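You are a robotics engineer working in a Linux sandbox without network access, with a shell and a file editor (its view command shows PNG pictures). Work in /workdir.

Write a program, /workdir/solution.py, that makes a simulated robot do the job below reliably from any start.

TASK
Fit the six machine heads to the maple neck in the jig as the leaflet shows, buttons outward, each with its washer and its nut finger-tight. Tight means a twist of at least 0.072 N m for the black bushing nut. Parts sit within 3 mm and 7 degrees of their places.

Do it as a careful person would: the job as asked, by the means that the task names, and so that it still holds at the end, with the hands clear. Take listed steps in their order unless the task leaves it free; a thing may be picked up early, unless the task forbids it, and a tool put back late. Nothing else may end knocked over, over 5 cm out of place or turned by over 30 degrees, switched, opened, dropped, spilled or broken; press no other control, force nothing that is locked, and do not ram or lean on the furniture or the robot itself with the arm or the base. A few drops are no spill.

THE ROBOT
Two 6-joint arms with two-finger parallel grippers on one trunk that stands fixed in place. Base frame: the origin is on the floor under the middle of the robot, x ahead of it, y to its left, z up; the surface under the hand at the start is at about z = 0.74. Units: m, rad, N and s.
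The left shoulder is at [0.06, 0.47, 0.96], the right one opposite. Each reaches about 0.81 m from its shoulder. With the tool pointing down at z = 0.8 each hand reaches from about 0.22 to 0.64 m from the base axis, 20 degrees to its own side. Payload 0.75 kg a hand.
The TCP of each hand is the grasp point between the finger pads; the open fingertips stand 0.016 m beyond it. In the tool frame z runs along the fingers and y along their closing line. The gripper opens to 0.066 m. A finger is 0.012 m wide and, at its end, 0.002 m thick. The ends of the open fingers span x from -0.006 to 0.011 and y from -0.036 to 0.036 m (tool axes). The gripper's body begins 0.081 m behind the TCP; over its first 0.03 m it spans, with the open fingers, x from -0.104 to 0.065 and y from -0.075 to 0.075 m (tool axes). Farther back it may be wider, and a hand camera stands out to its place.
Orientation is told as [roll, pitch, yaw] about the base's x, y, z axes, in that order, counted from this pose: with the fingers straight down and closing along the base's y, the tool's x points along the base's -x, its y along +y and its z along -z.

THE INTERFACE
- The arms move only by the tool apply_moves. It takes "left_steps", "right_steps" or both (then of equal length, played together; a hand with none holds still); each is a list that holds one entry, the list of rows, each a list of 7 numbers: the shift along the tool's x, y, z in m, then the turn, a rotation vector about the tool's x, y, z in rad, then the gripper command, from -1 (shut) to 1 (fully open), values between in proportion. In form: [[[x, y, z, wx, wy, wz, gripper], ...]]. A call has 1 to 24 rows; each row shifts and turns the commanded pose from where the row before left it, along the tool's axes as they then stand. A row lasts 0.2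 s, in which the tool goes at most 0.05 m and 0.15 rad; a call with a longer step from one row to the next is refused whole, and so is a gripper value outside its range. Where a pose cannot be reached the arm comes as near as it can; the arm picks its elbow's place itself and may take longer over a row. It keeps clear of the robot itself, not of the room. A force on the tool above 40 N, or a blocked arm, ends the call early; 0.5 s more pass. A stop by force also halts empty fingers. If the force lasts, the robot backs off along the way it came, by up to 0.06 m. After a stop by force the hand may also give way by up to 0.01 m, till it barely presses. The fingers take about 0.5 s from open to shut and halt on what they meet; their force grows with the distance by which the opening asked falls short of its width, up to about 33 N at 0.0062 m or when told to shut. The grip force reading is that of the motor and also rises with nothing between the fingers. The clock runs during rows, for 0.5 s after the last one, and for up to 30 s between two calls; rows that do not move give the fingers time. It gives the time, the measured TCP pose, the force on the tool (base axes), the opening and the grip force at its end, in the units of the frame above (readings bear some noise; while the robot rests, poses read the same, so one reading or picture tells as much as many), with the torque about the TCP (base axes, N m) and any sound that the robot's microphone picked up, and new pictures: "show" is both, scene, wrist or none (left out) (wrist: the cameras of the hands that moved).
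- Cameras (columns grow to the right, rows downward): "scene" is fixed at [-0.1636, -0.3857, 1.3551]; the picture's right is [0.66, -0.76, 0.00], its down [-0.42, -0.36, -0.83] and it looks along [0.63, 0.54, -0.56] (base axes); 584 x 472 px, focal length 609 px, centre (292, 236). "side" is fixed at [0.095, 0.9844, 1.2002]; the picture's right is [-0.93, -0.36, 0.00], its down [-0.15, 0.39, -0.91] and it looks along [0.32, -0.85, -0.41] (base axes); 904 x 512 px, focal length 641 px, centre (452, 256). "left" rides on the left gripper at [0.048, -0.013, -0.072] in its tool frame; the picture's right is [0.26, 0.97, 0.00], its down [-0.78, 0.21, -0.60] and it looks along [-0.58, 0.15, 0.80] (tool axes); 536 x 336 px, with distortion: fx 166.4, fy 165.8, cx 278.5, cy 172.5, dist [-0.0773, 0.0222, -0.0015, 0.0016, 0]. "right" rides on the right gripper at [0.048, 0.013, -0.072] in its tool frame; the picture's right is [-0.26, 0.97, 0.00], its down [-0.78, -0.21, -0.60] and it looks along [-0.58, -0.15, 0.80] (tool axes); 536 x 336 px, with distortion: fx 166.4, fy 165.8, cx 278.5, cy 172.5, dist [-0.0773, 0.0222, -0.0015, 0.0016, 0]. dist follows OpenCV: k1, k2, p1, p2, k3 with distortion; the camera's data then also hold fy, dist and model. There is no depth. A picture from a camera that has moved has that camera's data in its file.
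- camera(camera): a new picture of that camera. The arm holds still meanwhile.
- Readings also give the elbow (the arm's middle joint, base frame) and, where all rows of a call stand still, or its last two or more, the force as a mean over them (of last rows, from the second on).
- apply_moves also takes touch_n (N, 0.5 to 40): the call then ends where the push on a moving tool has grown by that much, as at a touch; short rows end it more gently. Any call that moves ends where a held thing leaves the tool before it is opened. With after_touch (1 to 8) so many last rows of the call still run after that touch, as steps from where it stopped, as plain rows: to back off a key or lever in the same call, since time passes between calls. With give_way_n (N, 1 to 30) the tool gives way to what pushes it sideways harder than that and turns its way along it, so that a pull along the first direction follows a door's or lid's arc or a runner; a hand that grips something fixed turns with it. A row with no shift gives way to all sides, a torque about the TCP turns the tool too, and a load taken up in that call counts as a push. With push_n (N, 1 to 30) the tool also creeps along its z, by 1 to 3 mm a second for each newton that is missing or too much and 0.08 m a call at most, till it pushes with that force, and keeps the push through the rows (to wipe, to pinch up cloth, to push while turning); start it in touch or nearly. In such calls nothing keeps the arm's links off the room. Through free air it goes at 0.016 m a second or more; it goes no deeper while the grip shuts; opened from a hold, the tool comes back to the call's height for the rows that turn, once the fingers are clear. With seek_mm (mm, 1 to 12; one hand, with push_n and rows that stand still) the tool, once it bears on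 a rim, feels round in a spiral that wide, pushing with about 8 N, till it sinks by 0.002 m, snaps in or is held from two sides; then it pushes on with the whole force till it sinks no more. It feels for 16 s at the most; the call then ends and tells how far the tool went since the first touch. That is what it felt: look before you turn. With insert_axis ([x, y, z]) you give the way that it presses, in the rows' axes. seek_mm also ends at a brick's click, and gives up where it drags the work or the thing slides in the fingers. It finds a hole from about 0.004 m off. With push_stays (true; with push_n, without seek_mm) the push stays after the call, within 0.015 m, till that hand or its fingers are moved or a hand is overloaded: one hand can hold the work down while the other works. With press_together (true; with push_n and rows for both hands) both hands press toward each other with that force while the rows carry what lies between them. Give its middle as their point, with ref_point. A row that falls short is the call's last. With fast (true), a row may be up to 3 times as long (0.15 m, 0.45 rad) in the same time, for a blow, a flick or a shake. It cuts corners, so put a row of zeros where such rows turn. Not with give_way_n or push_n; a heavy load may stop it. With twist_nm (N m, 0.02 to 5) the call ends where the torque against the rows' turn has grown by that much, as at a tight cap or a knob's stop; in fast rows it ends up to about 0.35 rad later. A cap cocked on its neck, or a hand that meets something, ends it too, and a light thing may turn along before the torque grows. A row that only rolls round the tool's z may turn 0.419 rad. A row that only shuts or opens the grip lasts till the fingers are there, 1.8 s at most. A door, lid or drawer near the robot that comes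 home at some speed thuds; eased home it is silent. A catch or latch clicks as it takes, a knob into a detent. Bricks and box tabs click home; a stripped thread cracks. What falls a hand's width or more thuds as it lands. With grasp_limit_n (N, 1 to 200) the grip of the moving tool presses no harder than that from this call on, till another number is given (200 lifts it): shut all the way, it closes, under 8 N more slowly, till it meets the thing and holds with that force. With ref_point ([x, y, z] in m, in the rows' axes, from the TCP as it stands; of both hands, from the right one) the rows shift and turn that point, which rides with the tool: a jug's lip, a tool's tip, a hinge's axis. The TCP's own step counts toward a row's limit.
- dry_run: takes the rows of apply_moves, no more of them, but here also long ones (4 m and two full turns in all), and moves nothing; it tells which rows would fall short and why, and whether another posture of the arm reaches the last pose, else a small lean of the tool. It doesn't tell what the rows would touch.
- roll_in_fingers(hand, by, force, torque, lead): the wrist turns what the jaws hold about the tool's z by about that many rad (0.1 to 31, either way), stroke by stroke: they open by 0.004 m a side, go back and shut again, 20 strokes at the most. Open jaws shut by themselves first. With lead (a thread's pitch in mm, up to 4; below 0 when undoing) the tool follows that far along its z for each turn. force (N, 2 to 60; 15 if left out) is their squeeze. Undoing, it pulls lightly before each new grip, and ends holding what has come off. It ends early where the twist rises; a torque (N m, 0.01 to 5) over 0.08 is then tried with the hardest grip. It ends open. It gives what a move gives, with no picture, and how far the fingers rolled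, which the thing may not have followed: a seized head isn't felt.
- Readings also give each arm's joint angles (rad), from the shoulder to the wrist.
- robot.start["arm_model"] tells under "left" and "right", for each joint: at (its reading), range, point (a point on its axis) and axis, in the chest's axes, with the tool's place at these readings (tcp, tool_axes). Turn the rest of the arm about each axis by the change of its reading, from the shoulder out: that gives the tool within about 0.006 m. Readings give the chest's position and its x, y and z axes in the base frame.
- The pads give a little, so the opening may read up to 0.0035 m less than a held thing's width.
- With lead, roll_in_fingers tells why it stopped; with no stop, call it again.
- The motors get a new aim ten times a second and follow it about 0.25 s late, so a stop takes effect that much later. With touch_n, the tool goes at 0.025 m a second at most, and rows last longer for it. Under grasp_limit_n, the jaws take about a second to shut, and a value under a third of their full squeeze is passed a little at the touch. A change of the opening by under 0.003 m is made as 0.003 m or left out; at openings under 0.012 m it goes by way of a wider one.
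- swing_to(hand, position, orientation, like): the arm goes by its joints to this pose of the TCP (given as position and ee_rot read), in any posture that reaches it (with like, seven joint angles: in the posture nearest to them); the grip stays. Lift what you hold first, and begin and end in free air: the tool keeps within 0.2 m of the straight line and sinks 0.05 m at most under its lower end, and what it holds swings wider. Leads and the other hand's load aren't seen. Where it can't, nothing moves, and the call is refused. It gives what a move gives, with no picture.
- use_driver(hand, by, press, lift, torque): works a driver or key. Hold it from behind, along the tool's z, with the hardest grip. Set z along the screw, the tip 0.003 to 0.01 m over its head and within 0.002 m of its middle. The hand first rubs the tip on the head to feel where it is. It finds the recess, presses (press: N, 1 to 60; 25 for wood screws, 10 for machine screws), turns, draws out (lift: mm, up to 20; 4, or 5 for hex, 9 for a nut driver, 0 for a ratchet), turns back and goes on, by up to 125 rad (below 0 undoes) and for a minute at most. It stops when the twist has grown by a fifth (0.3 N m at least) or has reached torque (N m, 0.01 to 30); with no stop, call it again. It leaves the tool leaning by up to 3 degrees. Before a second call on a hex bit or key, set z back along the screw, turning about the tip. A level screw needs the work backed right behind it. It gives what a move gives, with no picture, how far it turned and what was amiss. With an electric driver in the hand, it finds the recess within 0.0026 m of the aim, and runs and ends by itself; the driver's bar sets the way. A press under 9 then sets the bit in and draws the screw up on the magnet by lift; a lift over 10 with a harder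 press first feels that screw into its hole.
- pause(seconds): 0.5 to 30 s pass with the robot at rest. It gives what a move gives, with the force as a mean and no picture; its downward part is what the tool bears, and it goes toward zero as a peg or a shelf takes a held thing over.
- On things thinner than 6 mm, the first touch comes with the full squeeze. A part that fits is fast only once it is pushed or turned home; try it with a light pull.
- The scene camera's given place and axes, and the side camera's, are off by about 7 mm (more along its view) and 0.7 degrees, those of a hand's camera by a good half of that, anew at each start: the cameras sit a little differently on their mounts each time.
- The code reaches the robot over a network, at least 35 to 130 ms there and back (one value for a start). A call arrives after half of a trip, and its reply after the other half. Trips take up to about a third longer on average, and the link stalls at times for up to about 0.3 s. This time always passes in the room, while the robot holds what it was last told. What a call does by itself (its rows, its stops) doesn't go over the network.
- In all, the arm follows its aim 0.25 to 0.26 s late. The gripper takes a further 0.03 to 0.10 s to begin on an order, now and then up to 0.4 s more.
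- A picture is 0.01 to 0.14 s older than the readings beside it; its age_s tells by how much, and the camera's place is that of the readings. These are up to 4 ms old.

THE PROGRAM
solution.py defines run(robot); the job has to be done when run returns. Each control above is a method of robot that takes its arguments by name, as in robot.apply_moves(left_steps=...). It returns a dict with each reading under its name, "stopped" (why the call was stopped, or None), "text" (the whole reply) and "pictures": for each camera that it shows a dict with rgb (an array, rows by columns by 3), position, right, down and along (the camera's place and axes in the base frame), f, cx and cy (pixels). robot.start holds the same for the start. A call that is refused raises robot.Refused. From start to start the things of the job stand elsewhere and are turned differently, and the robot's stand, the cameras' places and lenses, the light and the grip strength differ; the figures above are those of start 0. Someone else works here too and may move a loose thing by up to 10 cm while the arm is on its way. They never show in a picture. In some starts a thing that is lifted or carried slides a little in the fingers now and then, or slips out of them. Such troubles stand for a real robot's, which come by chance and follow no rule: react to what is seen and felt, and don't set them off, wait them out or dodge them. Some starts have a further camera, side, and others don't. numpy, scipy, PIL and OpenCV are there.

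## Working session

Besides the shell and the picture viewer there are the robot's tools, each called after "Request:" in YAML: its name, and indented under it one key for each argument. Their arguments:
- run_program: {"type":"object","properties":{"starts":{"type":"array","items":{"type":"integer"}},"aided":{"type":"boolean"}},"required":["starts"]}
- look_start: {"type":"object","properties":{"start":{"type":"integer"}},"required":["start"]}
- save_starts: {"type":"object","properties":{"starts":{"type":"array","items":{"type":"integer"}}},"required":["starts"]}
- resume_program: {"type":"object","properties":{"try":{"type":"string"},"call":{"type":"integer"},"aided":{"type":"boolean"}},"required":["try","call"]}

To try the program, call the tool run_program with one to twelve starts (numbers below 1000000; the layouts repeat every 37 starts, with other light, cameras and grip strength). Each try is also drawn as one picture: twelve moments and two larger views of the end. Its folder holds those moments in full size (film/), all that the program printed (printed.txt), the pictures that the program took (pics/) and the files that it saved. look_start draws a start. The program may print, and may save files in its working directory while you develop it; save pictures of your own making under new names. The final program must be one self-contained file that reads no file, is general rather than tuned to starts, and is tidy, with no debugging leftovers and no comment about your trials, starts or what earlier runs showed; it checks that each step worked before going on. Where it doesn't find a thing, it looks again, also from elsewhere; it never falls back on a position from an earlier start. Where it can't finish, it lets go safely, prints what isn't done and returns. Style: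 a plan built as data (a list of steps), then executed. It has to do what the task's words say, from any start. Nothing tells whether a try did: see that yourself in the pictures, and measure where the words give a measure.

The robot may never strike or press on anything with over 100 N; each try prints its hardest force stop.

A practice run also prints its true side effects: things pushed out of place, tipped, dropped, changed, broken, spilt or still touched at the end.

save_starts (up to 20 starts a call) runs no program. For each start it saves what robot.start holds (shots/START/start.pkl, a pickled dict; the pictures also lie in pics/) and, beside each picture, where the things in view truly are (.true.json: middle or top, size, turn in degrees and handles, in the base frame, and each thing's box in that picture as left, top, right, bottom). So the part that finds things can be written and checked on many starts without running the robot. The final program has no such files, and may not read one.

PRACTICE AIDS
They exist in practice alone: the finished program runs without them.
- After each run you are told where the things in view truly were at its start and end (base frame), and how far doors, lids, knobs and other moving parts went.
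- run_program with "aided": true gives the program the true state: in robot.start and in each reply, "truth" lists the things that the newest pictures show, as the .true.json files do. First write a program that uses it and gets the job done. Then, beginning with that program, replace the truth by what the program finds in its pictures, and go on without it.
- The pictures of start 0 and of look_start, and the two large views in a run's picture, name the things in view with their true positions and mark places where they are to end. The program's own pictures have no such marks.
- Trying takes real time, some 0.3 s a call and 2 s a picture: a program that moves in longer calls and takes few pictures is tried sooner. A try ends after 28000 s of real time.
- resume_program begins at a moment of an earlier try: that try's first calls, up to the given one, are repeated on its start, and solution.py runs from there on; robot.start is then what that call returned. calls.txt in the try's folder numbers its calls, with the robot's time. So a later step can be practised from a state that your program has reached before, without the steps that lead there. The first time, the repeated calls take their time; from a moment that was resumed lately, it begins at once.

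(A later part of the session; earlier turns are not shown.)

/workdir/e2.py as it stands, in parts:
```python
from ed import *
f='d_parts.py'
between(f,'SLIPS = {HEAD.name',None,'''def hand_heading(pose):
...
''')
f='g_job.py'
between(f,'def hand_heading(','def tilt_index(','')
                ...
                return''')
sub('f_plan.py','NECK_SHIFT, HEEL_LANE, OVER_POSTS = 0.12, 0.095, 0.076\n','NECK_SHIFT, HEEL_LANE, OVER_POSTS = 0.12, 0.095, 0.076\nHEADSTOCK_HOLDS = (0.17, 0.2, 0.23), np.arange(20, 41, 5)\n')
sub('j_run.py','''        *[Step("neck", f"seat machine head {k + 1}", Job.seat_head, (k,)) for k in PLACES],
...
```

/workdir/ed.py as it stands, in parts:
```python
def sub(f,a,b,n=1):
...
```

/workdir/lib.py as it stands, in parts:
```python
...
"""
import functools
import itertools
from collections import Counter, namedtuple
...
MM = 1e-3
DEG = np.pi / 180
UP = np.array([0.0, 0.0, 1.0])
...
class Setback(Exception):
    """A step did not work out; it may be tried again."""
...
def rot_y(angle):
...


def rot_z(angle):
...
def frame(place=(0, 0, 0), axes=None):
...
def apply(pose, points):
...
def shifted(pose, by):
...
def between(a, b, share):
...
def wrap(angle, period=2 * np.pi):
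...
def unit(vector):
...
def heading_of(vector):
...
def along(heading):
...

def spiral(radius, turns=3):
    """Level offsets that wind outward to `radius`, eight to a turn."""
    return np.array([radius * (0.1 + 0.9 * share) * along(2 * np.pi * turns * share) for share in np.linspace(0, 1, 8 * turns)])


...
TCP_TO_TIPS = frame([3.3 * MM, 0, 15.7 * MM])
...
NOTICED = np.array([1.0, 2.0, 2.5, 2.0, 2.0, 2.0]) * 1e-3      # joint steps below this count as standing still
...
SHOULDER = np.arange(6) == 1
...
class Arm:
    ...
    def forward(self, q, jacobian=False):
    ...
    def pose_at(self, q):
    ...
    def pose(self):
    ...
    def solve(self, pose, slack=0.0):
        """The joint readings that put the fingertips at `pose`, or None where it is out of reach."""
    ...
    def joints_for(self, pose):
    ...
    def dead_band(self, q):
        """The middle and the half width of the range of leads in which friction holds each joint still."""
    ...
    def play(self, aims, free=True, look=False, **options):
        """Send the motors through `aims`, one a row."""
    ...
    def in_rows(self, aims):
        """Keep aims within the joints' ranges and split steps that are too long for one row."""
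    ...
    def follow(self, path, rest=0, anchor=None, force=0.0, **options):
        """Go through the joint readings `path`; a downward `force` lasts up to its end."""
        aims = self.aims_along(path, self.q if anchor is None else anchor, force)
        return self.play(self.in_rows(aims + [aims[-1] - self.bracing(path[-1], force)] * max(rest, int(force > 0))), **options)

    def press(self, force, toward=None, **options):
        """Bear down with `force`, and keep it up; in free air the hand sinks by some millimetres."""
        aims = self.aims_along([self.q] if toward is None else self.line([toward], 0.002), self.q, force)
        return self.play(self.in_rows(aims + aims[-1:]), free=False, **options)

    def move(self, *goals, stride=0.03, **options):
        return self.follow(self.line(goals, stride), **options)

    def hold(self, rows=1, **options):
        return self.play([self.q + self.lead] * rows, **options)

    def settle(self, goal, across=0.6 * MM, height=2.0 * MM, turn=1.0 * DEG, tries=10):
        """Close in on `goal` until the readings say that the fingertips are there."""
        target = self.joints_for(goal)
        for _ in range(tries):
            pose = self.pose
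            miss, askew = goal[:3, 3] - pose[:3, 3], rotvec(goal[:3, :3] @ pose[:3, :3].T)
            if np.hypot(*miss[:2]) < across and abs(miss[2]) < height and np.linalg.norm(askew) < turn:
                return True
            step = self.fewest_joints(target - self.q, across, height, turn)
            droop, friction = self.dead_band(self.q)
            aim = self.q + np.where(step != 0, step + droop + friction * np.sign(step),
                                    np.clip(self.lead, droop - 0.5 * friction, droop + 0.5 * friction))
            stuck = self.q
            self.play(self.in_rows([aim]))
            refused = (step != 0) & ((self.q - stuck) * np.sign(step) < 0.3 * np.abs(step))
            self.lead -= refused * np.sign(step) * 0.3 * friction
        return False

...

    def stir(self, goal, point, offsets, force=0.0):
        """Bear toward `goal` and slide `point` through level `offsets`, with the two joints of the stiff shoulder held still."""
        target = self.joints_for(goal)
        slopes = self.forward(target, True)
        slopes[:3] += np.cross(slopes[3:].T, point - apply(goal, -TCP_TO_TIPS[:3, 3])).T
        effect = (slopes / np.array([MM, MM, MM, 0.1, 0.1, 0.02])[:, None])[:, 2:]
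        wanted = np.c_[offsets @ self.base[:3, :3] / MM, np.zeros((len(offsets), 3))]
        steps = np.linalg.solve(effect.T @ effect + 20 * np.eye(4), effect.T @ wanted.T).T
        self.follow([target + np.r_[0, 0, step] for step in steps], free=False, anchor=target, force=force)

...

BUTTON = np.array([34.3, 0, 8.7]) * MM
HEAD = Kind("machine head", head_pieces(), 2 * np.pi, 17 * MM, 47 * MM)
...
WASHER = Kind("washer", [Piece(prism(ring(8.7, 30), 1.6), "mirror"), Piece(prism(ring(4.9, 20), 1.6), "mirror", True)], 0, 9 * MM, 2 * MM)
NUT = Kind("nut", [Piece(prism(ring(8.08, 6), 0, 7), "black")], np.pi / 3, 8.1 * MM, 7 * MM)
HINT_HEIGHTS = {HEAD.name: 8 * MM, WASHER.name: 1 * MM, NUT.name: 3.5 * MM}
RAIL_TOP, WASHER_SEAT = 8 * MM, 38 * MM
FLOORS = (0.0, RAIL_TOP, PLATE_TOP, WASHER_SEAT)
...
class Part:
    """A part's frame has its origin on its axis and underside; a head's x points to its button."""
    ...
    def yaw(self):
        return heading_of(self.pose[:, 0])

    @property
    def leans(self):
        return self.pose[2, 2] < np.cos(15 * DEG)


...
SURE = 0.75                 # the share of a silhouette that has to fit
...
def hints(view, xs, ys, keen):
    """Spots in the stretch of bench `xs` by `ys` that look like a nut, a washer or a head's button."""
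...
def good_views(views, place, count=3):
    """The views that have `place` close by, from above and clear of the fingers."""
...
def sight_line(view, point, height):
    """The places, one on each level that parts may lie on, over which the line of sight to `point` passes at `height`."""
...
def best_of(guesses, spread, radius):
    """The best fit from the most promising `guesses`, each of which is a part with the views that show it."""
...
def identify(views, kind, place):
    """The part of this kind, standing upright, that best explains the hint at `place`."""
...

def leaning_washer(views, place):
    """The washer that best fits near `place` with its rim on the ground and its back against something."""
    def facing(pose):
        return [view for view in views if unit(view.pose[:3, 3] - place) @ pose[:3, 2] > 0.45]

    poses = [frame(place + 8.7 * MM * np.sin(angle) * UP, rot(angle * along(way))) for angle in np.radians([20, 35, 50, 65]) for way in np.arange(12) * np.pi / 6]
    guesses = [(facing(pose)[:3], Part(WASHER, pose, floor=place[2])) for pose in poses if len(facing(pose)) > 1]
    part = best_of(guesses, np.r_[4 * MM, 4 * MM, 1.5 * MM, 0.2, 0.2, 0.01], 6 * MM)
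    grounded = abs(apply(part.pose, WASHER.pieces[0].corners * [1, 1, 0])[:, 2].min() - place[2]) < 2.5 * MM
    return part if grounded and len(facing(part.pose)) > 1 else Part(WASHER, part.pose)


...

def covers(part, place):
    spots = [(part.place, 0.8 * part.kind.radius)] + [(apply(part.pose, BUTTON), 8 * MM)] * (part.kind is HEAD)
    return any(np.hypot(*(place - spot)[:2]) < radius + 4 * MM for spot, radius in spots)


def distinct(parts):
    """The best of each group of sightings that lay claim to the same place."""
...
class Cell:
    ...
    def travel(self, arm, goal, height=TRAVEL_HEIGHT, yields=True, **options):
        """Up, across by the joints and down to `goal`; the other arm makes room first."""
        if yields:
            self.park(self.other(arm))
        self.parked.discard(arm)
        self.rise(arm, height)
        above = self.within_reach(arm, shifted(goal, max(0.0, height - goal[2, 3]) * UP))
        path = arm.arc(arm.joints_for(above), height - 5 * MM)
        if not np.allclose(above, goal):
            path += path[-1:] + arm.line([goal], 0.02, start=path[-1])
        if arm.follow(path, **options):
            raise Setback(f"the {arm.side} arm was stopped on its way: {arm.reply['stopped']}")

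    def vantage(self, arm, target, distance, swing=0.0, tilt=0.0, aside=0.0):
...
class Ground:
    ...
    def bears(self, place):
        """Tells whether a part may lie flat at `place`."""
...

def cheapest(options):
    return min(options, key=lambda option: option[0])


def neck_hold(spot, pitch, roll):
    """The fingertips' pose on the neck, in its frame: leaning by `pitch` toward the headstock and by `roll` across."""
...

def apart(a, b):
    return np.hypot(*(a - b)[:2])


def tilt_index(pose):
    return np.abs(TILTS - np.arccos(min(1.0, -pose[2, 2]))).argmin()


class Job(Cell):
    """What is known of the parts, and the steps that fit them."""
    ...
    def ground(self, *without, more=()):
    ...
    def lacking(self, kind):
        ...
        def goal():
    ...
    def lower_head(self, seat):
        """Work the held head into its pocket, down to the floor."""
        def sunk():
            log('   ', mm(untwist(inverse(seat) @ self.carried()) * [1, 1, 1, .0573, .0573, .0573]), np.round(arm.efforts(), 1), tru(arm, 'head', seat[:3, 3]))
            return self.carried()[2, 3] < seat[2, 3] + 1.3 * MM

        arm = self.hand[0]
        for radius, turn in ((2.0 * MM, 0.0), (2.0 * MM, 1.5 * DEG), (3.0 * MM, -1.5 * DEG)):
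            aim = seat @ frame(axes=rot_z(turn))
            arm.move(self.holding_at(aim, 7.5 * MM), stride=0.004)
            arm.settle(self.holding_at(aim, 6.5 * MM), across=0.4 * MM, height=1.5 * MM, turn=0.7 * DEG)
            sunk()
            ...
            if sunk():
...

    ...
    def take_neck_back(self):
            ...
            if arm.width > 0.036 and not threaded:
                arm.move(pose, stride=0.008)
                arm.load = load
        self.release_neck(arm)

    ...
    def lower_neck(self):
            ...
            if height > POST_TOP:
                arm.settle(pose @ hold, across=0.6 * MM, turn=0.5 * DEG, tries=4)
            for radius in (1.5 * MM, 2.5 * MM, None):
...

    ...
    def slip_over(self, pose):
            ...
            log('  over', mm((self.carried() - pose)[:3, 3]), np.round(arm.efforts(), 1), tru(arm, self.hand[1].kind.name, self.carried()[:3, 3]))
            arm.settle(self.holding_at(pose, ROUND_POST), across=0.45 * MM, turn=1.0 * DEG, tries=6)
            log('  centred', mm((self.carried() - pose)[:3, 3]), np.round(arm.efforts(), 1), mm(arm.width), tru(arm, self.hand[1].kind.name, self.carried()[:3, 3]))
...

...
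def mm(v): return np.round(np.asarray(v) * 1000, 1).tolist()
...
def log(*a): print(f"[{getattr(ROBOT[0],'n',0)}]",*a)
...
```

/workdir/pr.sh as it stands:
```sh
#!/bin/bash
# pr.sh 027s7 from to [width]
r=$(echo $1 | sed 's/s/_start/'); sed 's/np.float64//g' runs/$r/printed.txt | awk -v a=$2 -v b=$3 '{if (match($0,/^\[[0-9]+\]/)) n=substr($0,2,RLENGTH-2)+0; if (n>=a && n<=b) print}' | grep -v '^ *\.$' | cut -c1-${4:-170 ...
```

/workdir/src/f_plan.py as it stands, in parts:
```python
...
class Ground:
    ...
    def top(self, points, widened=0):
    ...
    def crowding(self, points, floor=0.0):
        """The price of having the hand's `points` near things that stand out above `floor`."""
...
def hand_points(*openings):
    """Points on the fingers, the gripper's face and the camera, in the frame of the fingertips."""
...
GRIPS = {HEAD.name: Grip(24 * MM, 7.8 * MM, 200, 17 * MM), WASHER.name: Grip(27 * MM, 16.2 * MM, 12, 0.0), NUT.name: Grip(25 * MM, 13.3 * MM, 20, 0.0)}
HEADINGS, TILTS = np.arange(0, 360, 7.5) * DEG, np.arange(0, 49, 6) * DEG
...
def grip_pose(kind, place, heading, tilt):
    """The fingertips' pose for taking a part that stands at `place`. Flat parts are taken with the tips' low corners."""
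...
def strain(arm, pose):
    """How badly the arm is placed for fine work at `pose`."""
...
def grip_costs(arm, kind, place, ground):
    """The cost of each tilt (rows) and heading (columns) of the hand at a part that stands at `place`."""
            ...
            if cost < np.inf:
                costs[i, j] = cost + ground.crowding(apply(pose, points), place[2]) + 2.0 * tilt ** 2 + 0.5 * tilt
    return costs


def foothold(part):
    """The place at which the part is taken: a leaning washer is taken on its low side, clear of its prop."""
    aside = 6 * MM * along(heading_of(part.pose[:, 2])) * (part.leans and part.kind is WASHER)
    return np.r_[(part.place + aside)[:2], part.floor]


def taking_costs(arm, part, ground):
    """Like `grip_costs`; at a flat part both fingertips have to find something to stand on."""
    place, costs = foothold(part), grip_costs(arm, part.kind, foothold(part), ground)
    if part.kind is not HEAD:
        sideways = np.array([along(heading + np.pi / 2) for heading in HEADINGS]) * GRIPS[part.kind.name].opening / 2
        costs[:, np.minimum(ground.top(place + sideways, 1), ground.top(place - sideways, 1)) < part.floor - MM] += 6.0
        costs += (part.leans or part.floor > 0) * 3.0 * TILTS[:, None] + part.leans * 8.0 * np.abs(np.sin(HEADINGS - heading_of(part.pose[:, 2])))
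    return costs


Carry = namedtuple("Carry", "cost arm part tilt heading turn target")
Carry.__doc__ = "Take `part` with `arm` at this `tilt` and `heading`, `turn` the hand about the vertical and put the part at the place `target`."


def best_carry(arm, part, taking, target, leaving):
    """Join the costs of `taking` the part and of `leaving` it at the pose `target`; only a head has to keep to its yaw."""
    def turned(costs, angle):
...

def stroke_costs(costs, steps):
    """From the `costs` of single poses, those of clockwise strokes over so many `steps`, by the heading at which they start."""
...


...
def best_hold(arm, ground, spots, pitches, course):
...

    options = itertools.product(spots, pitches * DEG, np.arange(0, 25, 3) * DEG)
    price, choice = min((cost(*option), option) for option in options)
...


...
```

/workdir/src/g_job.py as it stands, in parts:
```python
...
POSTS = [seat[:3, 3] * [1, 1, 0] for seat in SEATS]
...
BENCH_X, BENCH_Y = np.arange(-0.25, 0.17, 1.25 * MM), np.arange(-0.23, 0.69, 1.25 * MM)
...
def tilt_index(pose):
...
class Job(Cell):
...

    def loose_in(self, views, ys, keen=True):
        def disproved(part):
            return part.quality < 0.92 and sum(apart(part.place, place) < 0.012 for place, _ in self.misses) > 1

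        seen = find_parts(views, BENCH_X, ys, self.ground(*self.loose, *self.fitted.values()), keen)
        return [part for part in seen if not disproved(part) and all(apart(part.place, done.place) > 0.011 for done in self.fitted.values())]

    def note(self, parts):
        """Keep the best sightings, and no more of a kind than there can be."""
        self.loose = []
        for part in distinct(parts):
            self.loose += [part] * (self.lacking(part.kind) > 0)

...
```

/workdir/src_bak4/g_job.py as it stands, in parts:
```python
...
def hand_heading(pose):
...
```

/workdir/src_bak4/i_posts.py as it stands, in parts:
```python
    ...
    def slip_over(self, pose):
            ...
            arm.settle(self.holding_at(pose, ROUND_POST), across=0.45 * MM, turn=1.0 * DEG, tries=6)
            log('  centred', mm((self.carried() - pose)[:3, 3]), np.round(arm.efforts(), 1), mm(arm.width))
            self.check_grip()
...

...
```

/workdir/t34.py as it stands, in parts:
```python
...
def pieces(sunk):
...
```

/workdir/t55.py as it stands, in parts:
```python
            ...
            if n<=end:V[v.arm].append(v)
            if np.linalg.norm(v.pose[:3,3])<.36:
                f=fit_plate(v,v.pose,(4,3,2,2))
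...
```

```bash
cd /workdir; cat src/d_partsneck.py | head -50; cat t85.py; cat fake.py
```

```text
# ------------------------------------------------------------------------------------------------ the neck

HEADSTOCK = np.array([[-21.5, 103], [-24, 82], [-37, 62], [-36.5, -70], [-12, -92], [36.5, -78], [37, 62], [24, 82], [21.5, 103]])
FRETBOARD = np.array([[-27.5, 570], [-21, 106], [21, 106], [27.5, 570]])
DOTS = np.array([[0, 753 - 648 * 1.0297 / 2 ** (fret / 12)] for fret in (3, 5, 7, 9, 15, 17, 19)])
HOLES = np.array([[x, y] for x in (22, -22) for y in (-42, 0, 42)])
HEADSTOCK_TOP, FRETBOARD_TOP = 14 * MM, 26 * MM
NECK = Kind("neck", [Piece(prism(HEADSTOCK[2:7], 0, 14)), Piece(prism(HEADSTOCK[[0, 1, 2, 6, 7, 8]], 0, 14))]
            + [Piece(prism([[x, y + more] for x in (-27, 27) for more in (0, 47.2)], 0, 28)) for y in np.arange(99, 560, 47.2)], 2 * np.pi, 0.33, 28 * MM)


def border(corners, spacing):
    """Points along a polygon that runs counter-clockwise, with their outward normals."""
    points, normals = [], []
    for a, b in zip(corners, corners[1:]):
        count = max(1, int(np.linalg.norm(b - a) / spacing))
        points += [a + (b - a) * share for share in (np.arange(count) + 0.5) / count]
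        normals += [unit(np.array([b[1] - a[1], a[0] - b[0], 0]))] * count
    return prism(points, 0), np.array(normals)


@functools.cache
def neck_edges():
    def circles(centres, radius, way):
        points = prism([centre + offset for centre in centres for offset in ring(radius, 12)], 0)
        return points, np.tile(prism(ring(way / MM, 12), 0), (len(centres), 1))

    return [("maple", HEADSTOCK_TOP, HEADSTOCK_TOP, *circles(HOLES, 5.0, -1)),
            ("white", FRETBOARD_TOP, FRETBOARD_TOP, *circles(DOTS, 3.0, 1)),
            ("mirror", HEADSTOCK_TOP, HEADSTOCK_TOP, *border(HEADSTOCK[1:8], 6)),
            ("black", FRETBOARD_TOP, FRETBOARD_TOP - 6 * MM, *border(FRETBOARD[[2, 3, 0, 1]], 9))]


def neck_outlines(view, _, pose, hidden_by=(), reach=1.0):
    """Like `outlines`, up to `reach` along the neck. On the posts, its holes and the fretboard's sides do not show."""
    threaded = np.hypot(*pose[:2, 3]) < 0.02 and pose[2, 3] + HEADSTOCK_TOP < POST_TOP + 2 * MM
    for tone, top, bottom, points, outward in neck_edges()[slice(1, 3) if threaded else slice(4)]:
        outward, rays = outward @ pose[:3, :3].T, view.pose[:3, 3] - apply(pose, points)
        points = points + np.where(np.sum(outward * rays, 1) > 0, bottom, top)[:, None] * UP
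        shown = view.sees(apply(pose, points)) & (points[:, 1] < reach) & (rays[:, 2] / np.sum(rays ** 2, 1) > 1.6)
        if shown.any():
            yield tone, points[shown], *view.across(apply(pose, points[shown]), np.cross(outward[shown], pose[:3, 2]), outward[shown])


def headstock_pattern(local):
    """How bright the headstock, its holes and the fretboard's start look at these places."""
    x, y = local[..., 0] / MM, local[..., 1] / MM + 20
    near, far = (np.interp(y, *HEADSTOCK[side].T[::-1]) for side in (slice(4, None, -1), slice(4, None)))
from lib import *
from mont import mont
import glob
def views_of(r,n):
    p='runs/'+r.replace('s','_start');L=read_log(p);R=FakeRobot(L[0][2])
    st=sorted(glob.glob(p+'/state*.pkl'),key=lambda f:abs(int(f.split('state')[-1][:-4])-n))[0]
    job=load_state(R,st);arms={a.side:a for a in job.arms}
    return job,[load_view(d,arms) for d in pickle.load(open(f'{p}/views{n}.pkl','rb'))]
if __name__=='__main__':
    ims=[]
    for r,n,c in (('028s31',281,[-.124,.397,0]),('028s11',331,[-.163,.276,0])):
        job,views=views_of(r,n);c=np.array(c)
        print(r,len(views),[(k.name[-4:],round(float(s),2),mm(sp-c)[:2]) for v in views for s,k,sp in hints(v,BENCH_X,BENCH_Y[np.abs(BENCH_Y-c[1])<.08],True) if apart(sp,c)<.04])
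        for v in good_views(views,c,4):ims.append(draw(v,[],centre=c+.01*UP,half=44,scale=3))
    cv2.imwrite('v/a.png',np.vstack([np.hstack(ims[:4]),np.hstack((ims[4:]*2)[:4])])[...,::-1])
"""control-flow smoke test with an ideal robot and ideal perception"""
import lib
from lib import *
from scipy.spatial.transform import Rotation
S=pickle.load(open('shots/0/start.pkl','rb'))
class Fake:
    class Refused(Exception):pass
    def __init__(s):
        s.start=S;s.arms={k:Arm(FakeRobot(S),k) for k in('left','right')};s.cmd={k:a.forward(a.q+a.lead) for k,a in s.arms.items()};s.last=dict(S);s.t=0;s.n=0;s.pics=0;s.want=.013
    def apply_moves(s,show=None,grasp_limit_n=None,**kw):
        r=dict(s.last);r['stopped']=None;r['pictures']={};s.n+=1
        for k,a in s.arms.items():
            rows=kw.get(k+'_steps')
            if rows:
                assert 1<=len(rows[0])<=24;before=s.cmd[k][2,3]
                for row in rows[0]:
                    assert np.linalg.norm(row[:3])<=.05 and np.linalg.norm(row[3:6])<=.15 and -1<=row[6]<=1,row
                    s.cmd[k]=s.cmd[k]@twist(np.array(row[:6]))
                s.t+=.2*len(rows[0])+.6
                aim=a.backward(s.cmd[k]);aim=a.q+wrap(aim-a.q);J=s.job.arms[k=='right'];d,f=J.dead_band(a.q);q=np.clip(a.q,aim-d-f,aim-d+f)
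                g=sys._getframe()
                while g:
                    if g.f_code.co_name=='touch_down':
                        p=J.pose_at(q);z=g.f_locals['goal'][2,3]
                        if p[2,3]<z:q=J.joints_for(shifted(p,(z-p[2,3])*UP))
                    if g.f_code.co_name in('start_nut','tighten_nut') and any(k in g.f_locals for k in('where','widths')):
                        p=J.pose_at(q);z=J.pose[2,3]
                        if p[2,3]<z and z<.05:q=J.joints_for(shifted(p,(z-p[2,3])*UP))
                    g=g.f_back
                a.q=q;T=a.forward(a.q)
                r[k+'_position']=T[:3,3].tolist();r[k+'_ee_rot']=Rotation.from_matrix(T[:3,:3]@FINGERS_DOWN).as_euler('xyz').tolist()
                q=np.zeros(7);q[JOINTS]=a.q;r[k+'_joint angles']=q.tolist();w=(row[6]+1)/2*.066
                r[k+'_gripper_width']=w if w>0 else s.width()
                if show:r['pictures'][k]=S['pictures'][k];s.pics+=1
        s.last=r;return r
    def width(s):
        f=sys._getframe()
        while f:
            n=f.f_code.co_name
            if n=='pick_up':s.want=f.f_locals['grip'].width
            if n=='grasp_neck':s.want=.045
            if n=='tighten_nut':
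                L=f.f_locals;return .0132+.001*(L['nut'].place[2]<.0403 and 'end' in L and L['here']>L['start'])
            f=f.f_back
        return s.want
def fake_job(jig,neck,parts):
    R=Fake();lib.ROBOT[0]=R;j=R.job=Job(R)
    for a in j.arms:a.base=frame([-jig[0],-jig[1],-.74])
    lib.fit_part=lambda views,part,*a,**k:Part(part.kind,part.pose,1.0,part.floor)
    lib.seek=lambda view,part,*a,**k:(1.,part.pose)
    lib.fit_plate=lambda *a,**k:None
    lib.fit_neck=lambda v,pose,s:Part(NECK,pose,1.)
    lib.likeness=lambda v,p,h:-np.linalg.norm(p.place-(v.tips@j.hand[2])[:3,3])
    lib.spot_neck=lambda *a:(1.,neck if j.neck is None else frame(j.neck.place*[1,1,0],rot_z(j.neck.yaw)))
    lib.find_parts=lambda *a:list(j.loose or parts)
    return R,j
def drive(R,j,plan,extra=None):
    at=lib.attempt
    def attempt(job,what,*a):
        print('==',what,R.n,round(R.t),R.pics,round(time.process_time()))
        if extra:extra(what)
        return at(job,what,*a)
    lib.attempt=attempt
    try:print('UNDONE',[s.what for s in carry_out(j,plan)])
    finally:lib.attempt=at
    j.stand_clear();print('== end',R.n,round(R.t),R.pics)
if __name__=='__main__':
    d=pickle.load(open('runs/010_start0/surveyed.pkl','rb'));K={k.name:k for k in(HEAD,WASHER,NUT)}
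    parts=[Part(K[k],p) for k,p in d['loose']]
    W=[p for p in parts if p.kind is WASHER];W[0].pose=frame([-.165,-.05,.008]);W[0].floor=.008;W[1].pose=frame([-.156,.05,.005],rot_y(.6))
    R,j=fake_job((.463,-.045),frame([.128,-.014,0]),parts)
    def extra(what):
        if what=='fit washer 6':
            j.fetch(NUT,frame(POSTS[0]+NUT_SEAT*UP),j.post_costs(NUT,0,NUT_SEAT));j.recover()
    drive(R,j,PLAN[2:],extra)
```

```bash
cd /workdir && cat ed.py smoke.sh t73.py | head -70; grep -n "stopped" src/*.py; head -30 src/c_view.py | head -5; grep -n "^def \|^class " src/c_view.py src/d_partsneck.py
```

```text
def sub(f,a,b,n=1):
    p='/workdir/src/'+f;s=open(p).read()
    assert s.count(a)>=1,(f,a[:70])
    assert n!=1 or s.count(a)==1,('many',f,a[:70])
    open(p,'w').write(s.replace(a,b))
def between(f,start,end,new):
    """replace from `start` up to (not including) `end`; end None = end of file"""
    p='/workdir/src/'+f;s=open(p).read()
    assert s.count(start)==1,(f,start,s.count(start));i=s.index(start);j=len(s) if end is None else s.index(end,i+1)
    open(p,'w').write(s[:i]+new+s[j:])
#!/bin/bash
# plays the logged replies of a run's beginning into solution.py
mkdir -p /tmp/smoke; cd /tmp/smoke; python3 - <<PY
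import runpy,pickle
def read_log(path):
    out=[]
    with open(path+'/log.pkl','rb') as f:
        while len(out)<${2:-70}:
            try: out.append(pickle.load(f))
            except EOFError: break
    return out
class R:
    class Refused(Exception):pass
    def __init__(s):s.L=read_log('/workdir/runs/${1:-010_start0}');s.start=s.L[0][2];s.n=0
    def apply_moves(s,**kw):
        s.k=getattr(s,'k',0)+1
        if s.k>400:raise SystemExit('enough')
        if not kw.get('show'):return dict(s.L[s.n][2],stopped=None)
        side='left' if 'left_steps' in kw else 'right'
        while True:
            s.n+=1
            if s.n>=len(s.L):raise SystemExit('end of log')
            if side in (s.L[s.n][2].get('pictures') or {}):return s.L[s.n][2]
runpy.run_path('/workdir/solution.py')['run'](R())
PY
"""exp.py on the fake robot"""
import fake,lib
from fake import *
d=pickle.load(open('runs/010_start0/surveyed.pkl','rb'));K={k.name:k for k in(HEAD,WASHER,NUT)}
R,j=fake_job((.463,-.045),frame([.128,-.014,0]),[Part(K[k],p) for k,p in d['loose']])
os.chdir('/tmp/smoke');rec=lib.record(R)
for a in j.arms:a.robot=rec
j.robot=rec;lib.record=lambda r:rec;lib.Job=type('J',(lib.Job,),dict(__new__=lambda c,r:j));lib.PLAN=lib.PLAN[2:]
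exec(open('/workdir/exp.py').read(),lib.__dict__);lib.run(rec)
src/b_arm.py:123:        force = self.reply.get(self.side + "_mean force") if not self.reply.get("stopped") else None
src/b_arm.py:137:        if reply["stopped"]:
src/b_arm.py:152:            if reply["stopped"]:
src/b_arm.py:154:        return self.reply["stopped"]
src/e_cell.py:53:            raise Setback(f"the {arm.side} arm was stopped on its way: {arm.reply['stopped']}")
src/h_neck.py:52:        stopped = arm.move(pose @ hold, stride=stride, free=free)
src/h_neck.py:53:        log('  carried', mm(arm.pose[:3, 3] - (pose @ hold)[:3, 3]), mm(rotvec(arm.pose[:3, :3] @ (pose @ hold)[:3, :3].T)), np.round(arm.efforts(), 1), round(np.linalg.norm(arm.reply['left_ft_force'])), mm(arm.width), stopped)
src/h_neck.py:54:        if stopped or np.linalg.norm((arm.pose - pose @ hold)[:3, 3]) > 0.014 or arm.width < 0.036:
src/i_posts.py:140:            log(f'  {(THREAD_START - nut.place[2]) * 1000:.2f}', round(start / DEG), round(here / DEG), miss, miss2, mm((arm.pose - at(here))[:3, 3]), mm(widths)[:1], mm(widths)[1:][-4:], arm.reply[arm.side + '_torque'][2], arm.reply['stopped'] or '', tru(arm, 'nut', post))
# ------------------------------------------------------------------------------------------------ cameras

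def finger_corners(width, side, length=0.025):
    """The corners of a finger's end piece, in the frame of the fingertips."""
    corners = []
src/c_view.py:3:def finger_corners(width, side, length=0.025):
src/c_view.py:12:def sample(image, pixels):
src/c_view.py:18:class View:
src/c_view.py:80:def edges(image, pixels, normals, span, sign=1):
src/c_view.py:98:def refine(misses, start, prior, softness, rounds=3):
src/c_view.py:116:def rectangle(centre, size, count, margin):
src/c_view.py:127:def plate_edges():
src/c_view.py:134:def spot_plate(view, xs, ys):
src/c_view.py:154:def fit_plate(view, pose, spans=(6, 4, 3, 2, 2)):
src/c_view.py:177:def fit_fingers(views):
src/c_view.py:207:def calibrate(arms, sightings, mounts):
src/d_partsneck.py:14:def border(corners, spacing):
src/d_partsneck.py:25:def neck_edges():
src/d_partsneck.py:36:def neck_outlines(view, _, pose, hidden_by=(), reach=1.0):
src/d_partsneck.py:47:def headstock_pattern(local):
src/d_partsneck.py:55:def spot_neck(views, xs, ys, height):
src/d_partsneck.py:71:def fit_neck(views, pose, spread):
src/d_partsneck.py:82:def lying(point, toward, at=0.0):
```

```bash
cd /workdir && cat t81.py | head -60; ./pr.sh 028s7 1 2000 230 | grep -n -i "hold\|gripped\|carried\|heel\|neck" | tail -22
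```

```text
# washer grips: geometry at the moment of closing, and outcome
from tr import *
kind=sys.argv[1]
for r in sys.argv[2:]:
    L,job,lines,arm,true=opened(r)
    txt=open('runs/'+r.replace('s','_start')+'/printed.txt').read().replace('np.float64','').split('\n')
    cur=None;rows=[]
    for l in txt:
        m=re.match(r'\[(\d+)\] (.*)',l)
        if m and m.group(2).startswith('carry'):
            cur=dict(c=m.group(2),out='ok') if m.group(2).startswith('carry '+kind) else None
            if cur:rows.append(cur)
        elif cur and m and 'gripped' in l and 'g' not in cur:cur['g']=int(m.group(1));cur['gl']=nums(m.group(2))
        elif cur and m and m.group(2).startswith('=='):cur=None
        elif cur and not m and ': ' in l:cur['out']=l.split(': ',1)[1][:34];cur=None
    for c in rows:
        if 'g' not in c:continue
        n=c['g'];v=nums(c['c']);a=arm(n-1);P0=a.pose;a=arm(n);P=a.pose;w=a.width;e=a.efforts();f=a.reply[a.side+'_grasp_force']
        tilt=np.arccos(-P[2,2]);low=lambda P:P[2,3]-TIP_HALF*abs(P[2,0])
        ws=[mm(arm(k).width) for k in (n+1,n+2)]
        if c['out']!='ok' or len(sys.argv)<6 or n%3==0:
          print(r[2:],n,a.side[0],'t',round(tilt/DEG),'z',v[-4],'low',mm(low(P0)),mm(low(P)),'roll',round(np.arcsin(P0[2,1])/DEG,1),round(np.arcsin(P[2,1])/DEG,1),'w',mm(w),ws,'F',round(f),'held',c['gl'][1:3],'e',round(e[1],1),c['out'])
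128:lay the heel on its rest: the neck is out of reach
130:[322] == keep the neck off the plate 753 real 727
132:[322] == lay the heel on its rest 753 real 727
133:[323] neck [125.0, 60.0, 0.0] [124.8, 60.6, -0.8, -5.1, -6.1, -54.6] 1.0
134:lay the heel on its rest: the neck is out of reach
136:[323] == keep the neck off the plate 755 real 730
138:[323] == lay the heel on its rest 755 real 731
139:[324] neck [125.0, 60.0, 0.0] [125.0, 60.5, -0.4, -5.3, -5.7, -54.6] 0.99
140:lay the heel on its rest: the neck is out of reach
142:[324] == keep the neck off the plate 757 real 734
144:[324] == lay the heel on its rest 757 real 734
145:[325] neck [125.0, 60.0, 0.0] [125.0, 60.4, -0.4, -6.4, -6.8, -56.2] 1.0
146:lay the heel on its rest: the neck is out of reach
148:[325] == keep the neck off the plate 760 real 737
150:[325] == lay the heel on its rest 760 real 737
151:[326] neck [125.0, 60.0, 0.0] [125.2, 60.6, -0.5, -5.0, -6.0, -54.0] 0.99
152:lay the heel on its rest: the neck is out of reach
154:[326] == keep the neck off the plate 762 real 740
156:[326] == lay the heel on its rest 762 real 741
157:[327] neck [125.0, 60.0, 0.0] [124.7, 60.3, -0.8, -5.5, -5.8, -55.2] 0.99
158:lay the heel on its rest: the neck is out of reach
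161:Not done: lay the heel on its rest, lower the neck over the posts, align the neck, fit washer 1, fit washer 2, fit washer 3, fit washer 4, fit washer 5, fit washer 6, start nut 1, tighten nut 1, start nut 2, tighten nut 2, start n
```

```bash
cd /workdir && cat > /tmp/e1.py <<'EOF'
from ed import *
sub('a_base.py','import functools\n','import contextlib\nimport functools\n')
# ---- arm
sub('b_arm.py','''            if reply["stopped"]:
                break
        return self.reply["stopped"]
''','''            if reply["stopped"]:
                raise Setback(f"the {self.side} arm was stopped: {reply['stopped']}")
''')
sub('b_arm.py','return self.play(self.in_rows(aims + [aims[-1]','self.play(self.in_rows(aims + [aims[-1]')
sub('b_arm.py','return self.play(self.in_rows(aims + aims[-1:])','self.play(self.in_rows(aims + aims[-1:])')
sub('b_arm.py','return self.follow(self.line','self.follow(self.line')
sub('b_arm.py','return self.play([self.q + self.lead] * rows','self.play([self.q + self.lead] * rows')
between('b_arm.py','    def settle(self','    def stir(','''    def slopes_at(self, q, point):
        """How the `point` that rides with the hand shifts and turns with each joint, in the jig's axes."""
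        slopes = self.forward(q, True)
        slopes = np.vstack([self.base[:3, :3] @ slopes[:3], self.base[:3, :3] @ slopes[3:]])
        slopes[:3] += np.cross(slopes[3:].T, point - apply(self.pose_at(q), -TCP_TO_TIPS[:3, 3])).T
        return slopes

    def nudge(self, effect, miss):
        """Make up for the joint error `miss` as far as its weighted `effect` goes; each joint that moves counts as a risk."""
        wanted, scatter, options = effect @ miss, np.sum((effect * NOTICED) ** 2, axis=0), []
        for used in map(np.array, itertools.product((False, True), repeat=6)):
            if used.any() and effect[:, used].any(0).all():
                step, part = np.zeros(6), effect[:, used]
                step[used] = np.linalg.solve(part.T @ part + 200 * np.eye(used.sum()), part.T @ wanted)
                options.append((np.sum((wanted - effect @ step) ** 2) + 0.3 * scatter[used].sum(), step))
        step, stuck, (droop, friction) = cheapest(options)[1], self.q, self.dead_band(self.q)
        lead = np.where(step != 0, step + droop + friction * np.sign(step), np.clip(self.lead, droop - 0.5 * friction, droop + 0.5 * friction))
        self.play(self.in_rows([stuck + lead]))
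        self.lead -= ((self.q - stuck) * np.sign(step) < 0.3 * np.abs(step)) * np.sign(step) * 0.3 * friction

    def settle(self, goal, across, height, turn, tries):
        """Close in on `goal` until the readings say that the fingertips are there."""
        target = self.joints_for(goal)
        effect = self.slopes_at(target, goal[:3, 3]) / np.array([across, across, height, turn, turn, turn])[:, None]
        for _ in range(tries):
            if all(np.linalg.norm(miss) < 1 for miss in np.split(effect @ (target - self.q), [2, 3])):
                return
            self.nudge(effect, target - self.q)

    def swoop(self, goal, above, below):
        """From `above` the pose `goal` to `below` it by the shoulder alone, the other joints being lined up first."""
        target = self.joints_for(goal)
        slopes = self.slopes_at(target, goal[:3, 3])
        lever = SHOULDER / slopes[2, 1]
        effect = (slopes - np.outer(slopes[:, 1], slopes[2] / slopes[2, 1])) * ~SHOULDER / np.r_[[0.5 * MM] * 3, [2 * DEG] * 3][:, None]
        self.move(self.pose_at(target + above * lever), stride=0.004)
        for _ in range(6):
            if all(np.linalg.norm(miss) < 1 for miss in np.split(effect @ (target - self.q), [3])):
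                break
            self.nudge(effect, target - self.q)
        (droop, friction), drop = self.dead_band(self.q), max(MM, self.pose[2, 3] - goal[2, 3] + below)
        lead = np.where(SHOULDER, droop + friction, np.clip(self.lead, droop - 0.3 * friction, droop + 0.3 * friction))
        log('   swoop', _, mm(self.pose[:3, 3] - goal[:3, 3]), np.round(effect @ (self.q - target), 1)[:2])
        self.play([self.q + lead - share * drop * lever for share in (0.25, 0.5, 0.75, 1.0)], free=False)

''')
between('b_arm.py','''        slopes = self.forward(target, True)
        slopes[:3] += np.cross(slopes[3:].T, point - apply(goal''','        steps = np.linalg.solve','''        effect = (self.slopes_at(target, point) / np.array([MM, MM, MM, 0.1, 0.1, 0.02])[:, None])[:, 2:]
        wanted = np.c_[offsets / MM, np.zeros((len(offsets), 3))]
''')
sub('f_plan.py','''def cheapest(options):
    return min(options, key=lambda option: option[0])


''','')
sub('a_base.py','def spiral(','''def apart(a, b):
    return np.hypot(*(a - b)[:2])


def cheapest(options):
    return min(options, key=lambda option: option[0])


def spiral(''')
sub('g_job.py','''def apart(a, b):
    return np.hypot(*(a - b)[:2])


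''','')
sub('e_cell.py','''        if arm.follow(path, **options):
            raise Setback(f"the {arm.side} arm was stopped on its way: {arm.reply['stopped']}")
''','''        arm.follow(path, **options)
''')
sub('h_neck.py','stopped = arm.move(pose @ hold','arm.move(pose @ hold')
sub('h_neck.py',', mm(arm.width), stopped)',', mm(arm.width))')
sub('h_neck.py','if stopped or np.linalg','if np.linalg')
sub('h_neck.py','''                arm.move(pose, stride=0.008)
''','''                with contextlib.suppress(Setback):
                    arm.move(pose, stride=0.008)
''')
sub('h_neck.py','arm.settle(pose @ hold, across=0.6 * MM, turn=0.5 * DEG, tries=4)','arm.settle(pose @ hold, across=0.6 * MM, height=2 * MM, turn=0.5 * DEG, tries=4)')
sub('g_job.py','across=0.4 * MM, height=1.5 * MM, turn=0.7 * DEG)','across=0.4 * MM, height=1.5 * MM, turn=0.7 * DEG, tries=10)')
sub('i_posts.py','across=0.45 * MM, turn=1.0 * DEG, tries=6)','across=0.45 * MM, height=2 * MM, turn=1.0 * DEG, tries=6)')

# ---- vision of tumbled parts
sub('d_parts.py','''        return heading_of(self.pose[:, 0])

    @property
    def leans(self):
        return self.pose[2, 2] < np.cos(15 * DEG)
''','''        """The heading of its x axis; of a part that leans or lies on its side, that of its z axis."""
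        return heading_of(self.pose[:, 2 if self.leans else 0])

    @property
    def leans(self):
        return bool(self.pose[2, 2] < np.cos((45 if self.kind is HEAD else 15) * DEG))


def resting(kind, axes, place):
    """The pose with these axes in which a part, its origin over `place`, comes down to the height of `place`."""
    return frame(place - min((piece.corners @ axes[2]).min() for piece in kind.pieces) * UP, axes)
''')
sub('d_parts.py','RAIL_TOP, WASHER_SEAT =','''TUMBLES = {HEAD.name: [rot_y(100 * DEG) @ rot_z(quarter * np.pi / 2) for quarter in (1, 2, 3)],
           WASHER.name: [rot_y(lean * DEG) for lean in (20, 35, 50, 65)], NUT.name: [rot_y(np.pi / 2) @ rot_z(np.pi / 2)]}
RAIL_TOP, WASHER_SEAT =''')
between('d_parts.py','def leaning_washer','def covers(','''def tumbled(views, kind, place):
    """The part that best fits near `place` if it lies on its side or leans on something."""
    def showing(pose):
        return [view for view in views if kind is not WASHER or unit(view.pose[:3, 3] - place) @ pose[:3, 2] > 0.45]

    middle = kind.pieces[0].corners.mean(0)
    turns = [rot_z(yaw) @ axes for axes in TUMBLES[kind.name] for yaw in np.arange(0, 360, 10 if kind is HEAD else 30) * DEG]
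    poses = [resting(kind, axes, place - axes @ middle * [1, 1, 0]) for axes in turns]
    guesses = [(showing(pose)[:3], Part(kind, pose, floor=place[2])) for pose in poses if len(showing(pose)) > 1]
    part = best_of(guesses, np.r_[4 * MM, 4 * MM, 1.5 * MM, 0.2, 0.2, 0.2], 6 * MM)
    grounded = abs((resting(kind, part.pose[:3, :3], place) - part.pose)[2, 3]) < 2.5 * MM
    return part if grounded and part.leans and len(showing(part.pose)) > 1 else Part(kind, part.pose)


def find_parts(views, xs, ys, ground, keen, lacking):
    """All heads, washers and nuts that the views show in the stretch of bench `xs` by `ys`.

    A `keen` search follows fainter hints. `lacking` tells from the upright parts of which kinds some may have tumbled.
    """
    def untried(what, place, count=3):
        fresh = not any(what == other and np.linalg.norm(place - known) < 6 * MM for other, known in tried)
        tried.extend([(what, place)] * fresh)
        return good_views(views, place, count) if fresh else []

    def sure():
        return distinct(part for part in parts if part.quality > SURE)

    tried, parts = [], []
    found = sorted(((*hint, view) for view in views for hint in hints(view, xs, ys, keen)), key=lambda hint: -hint[0])
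    for _, kind, spot, view in found:
        for place in sight_line(view, spot + HINT_HEIGHTS[kind.name] * UP, HINT_HEIGHTS[kind.name]):
            if ground.bears(place) and (seen_by := untried(kind.name, place)):
                parts.append(identify(seen_by, kind, place))
    for kind, (_, hint, spot, view) in itertools.product(lacking([part for part in sure() if part.quality > 0.9]), found):
        for place in sight_line(view, spot + HINT_HEIGHTS[hint.name] * UP, 7 * MM) if hint is (WASHER if kind is WASHER else NUT) else []:
            taken = any(part.quality > 0.9 and covers(part, place) for part in parts)
            if (ground.props if kind is WASHER else ground.bears)(place) and not taken and (seen_by := untried("tumbled " + kind.name, place, 6)):
                parts.append(tumbled(seen_by, kind, place))
    return sure()


''')
sub('d_parts.py','''    spots = [(part.place, 0.8 * part.kind.radius)] + [(apply(part.pose, BUTTON), 8 * MM)] * (part.kind is HEAD)
    return any(np.hypot(*(place - spot)[:2]) < radius + 4 * MM for spot, radius in spots)''','''    spots = [(part.place, 0.8 * part.kind.radius)] + [(apply(part.pose, point), 8 * MM) for point in (BUTTON, SLEEVE) if part.kind is HEAD]
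    return any(apart(place, spot) < radius + 4 * MM for spot, radius in spots)''')
sub('d_parts.py','BUTTON = np.array([34.3, 0, 8.7]) * MM','BUTTON, SLEEVE = np.array([34.3, 0, 8.7]) * MM, 22 * MM * UP')
EOF
python3 /tmp/e1.py && ./build.sh && python3 - <<'EOF'
from lib import *
for a in TUMBLES[HEAD.name]:
    p=resting(HEAD,a,np.zeros(3));print(np.round(a,2).tolist(),mm(p[:3,3]),[mm((apply(p,pc.corners)[:,2].min())) for pc in HEAD.pieces])
a=TUMBLES[NUT.name][0];print(mm(resting(NUT,a,np.zeros(3))[:3,3]))
EOF
```

```text
[[-0.0, 0.17, 0.98], [1.0, 0.0, 0.0], [-0.0, 0.98, -0.17]] [0.0, 0.0, 12.0] [0.2, -0.0, 8.2, 1.4, 1.0]
[[0.17, 0.0, 0.98], [0.0, -1.0, 0.0], [0.98, 0.0, -0.17]] [0.0, 0.0, 11.8] [0.0, 36.5, 23.7, 1.2, 0.8]
[[0.0, -0.17, 0.98], [-1.0, -0.0, 0.0], [0.0, -0.98, -0.17]] [0.0, 0.0, 12.0] [0.2, 0.0, 8.2, 1.4, 1.0]
[0.0, 0.0, 7.0]
```

```bash
cd /workdir && cat > /tmp/e2.py <<'EOF'
from ed import *
between('f_plan.py','def foothold(','Carry = namedtuple','''def foothold(part):
    """The place for which the part's grip is planned; a machine head is taken by its sleeve, wherever that is."""
    lowest = GRIPS[part.kind.name].lowest
    if part.leans:
        return np.r_[apply(part.pose, SLEEVE)[:2], part.floor - lowest]
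    return np.r_[apply(part.pose, lowest * UP)[:2], part.floor]


def taking_costs(arm, part, ground):
    """Like `grip_costs`. At a flat part both fingertips need something to stand on; a head on its side is gripped across its post."""
    place, costs = foothold(part), grip_costs(arm, part.kind, foothold(part), ground)
    if part.kind is not HEAD:
        sideways = np.array([along(heading + np.pi / 2) for heading in HEADINGS]) * GRIPS[part.kind.name].opening / 2
        costs[:, np.minimum(ground.top(place + sideways, 1), ground.top(place - sideways, 1)) < part.floor - MM] += 6.0
        costs += (part.floor > 0) * 3.0 * TILTS[:, None]
    elif part.leans:
        rights = (np.cos(HEADINGS - part.yaw) < 0) & (TILTS[:, None] > 40 * DEG)
        costs += np.where(np.abs(wrap(HEADINGS - part.yaw, np.pi)) <= HEADINGS[1] / 2 + 1e-9, 8.0 * ~rights, np.inf)
    return costs


''')
sub('f_plan.py','ground.crowding(apply(pose, points), place[2]) + 2.0','ground.crowding(apply(pose, points), max(0.0, place[2])) + 2.0')
sub('f_plan.py','np.arange(0, 25, 3) * DEG)','np.arange(0, 19, 3) * DEG)')
sub('f_plan.py','def stroke_costs(','''def best_hook(arms, ground, start, way):
    """The arm and the pose in which the low corner of the shut fingertips is best drawn from `start` along `way`."""
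    def cost(arm, pose):
        return max(strain(arm, end) + min(ground.crowding(apply(end, hand_points(0.0)), RAIL_TOP), 10) for end in (pose, shifted(pose, way)))

    price, *choice = cheapest((cost(arm, pose) + 2.0 * tilt ** 2 + 0.5 * along(heading) @ unit(way), arm, pose)
                              for arm, heading, tilt in itertools.product(arms, HEADINGS, TILTS[TILTS > 20 * DEG])
                              for pose in [grip_pose(WASHER, start, heading, tilt)])
    if price == np.inf:
        raise Setback(f"no hand reaches {np.round(start, 3)}")
    log('hook', round(price, 1), choice[0].side, round(hand_heading(choice[1]) / DEG), tilt_index(choice[1]) * 6, mm(start), mm(way))
    return choice


def stroke_costs(''')

between('g_job.py','    def loose_in(','    def note(','''    def loose_in(self, views, ys, keen=True):
        def disproved(part):
            return part.quality < 0.92 and sum(apart(part.place, place) < 0.012 for place, _ in self.misses) > 1

        def lacking(upright):
            known = distinct([*upright, *self.fitted.values(), *[part for part in self.loose if not ys[0] + 0.1 < part.place[1] < ys[-1] - 0.1]])
            return [kind for kind in KINDS if sum(part.kind is kind for part in known) < len(POSTS)]

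        seen = find_parts(views, BENCH_X, ys, self.ground(*self.loose, *self.fitted.values()), keen, lacking)
        return [part for part in seen if not disproved(part) and all(apart(part.place, done.place) > 0.011 for done in self.fitted.values())]

''')
EOF
grep -n "distinct" src/*.py
```

```text
src/d_parts.py:247:        return distinct(part for part in parts if part.quality > SURE)
src/d_parts.py:268:def distinct(parts):
src/g_job.py:67:        for part in distinct(parts):
```

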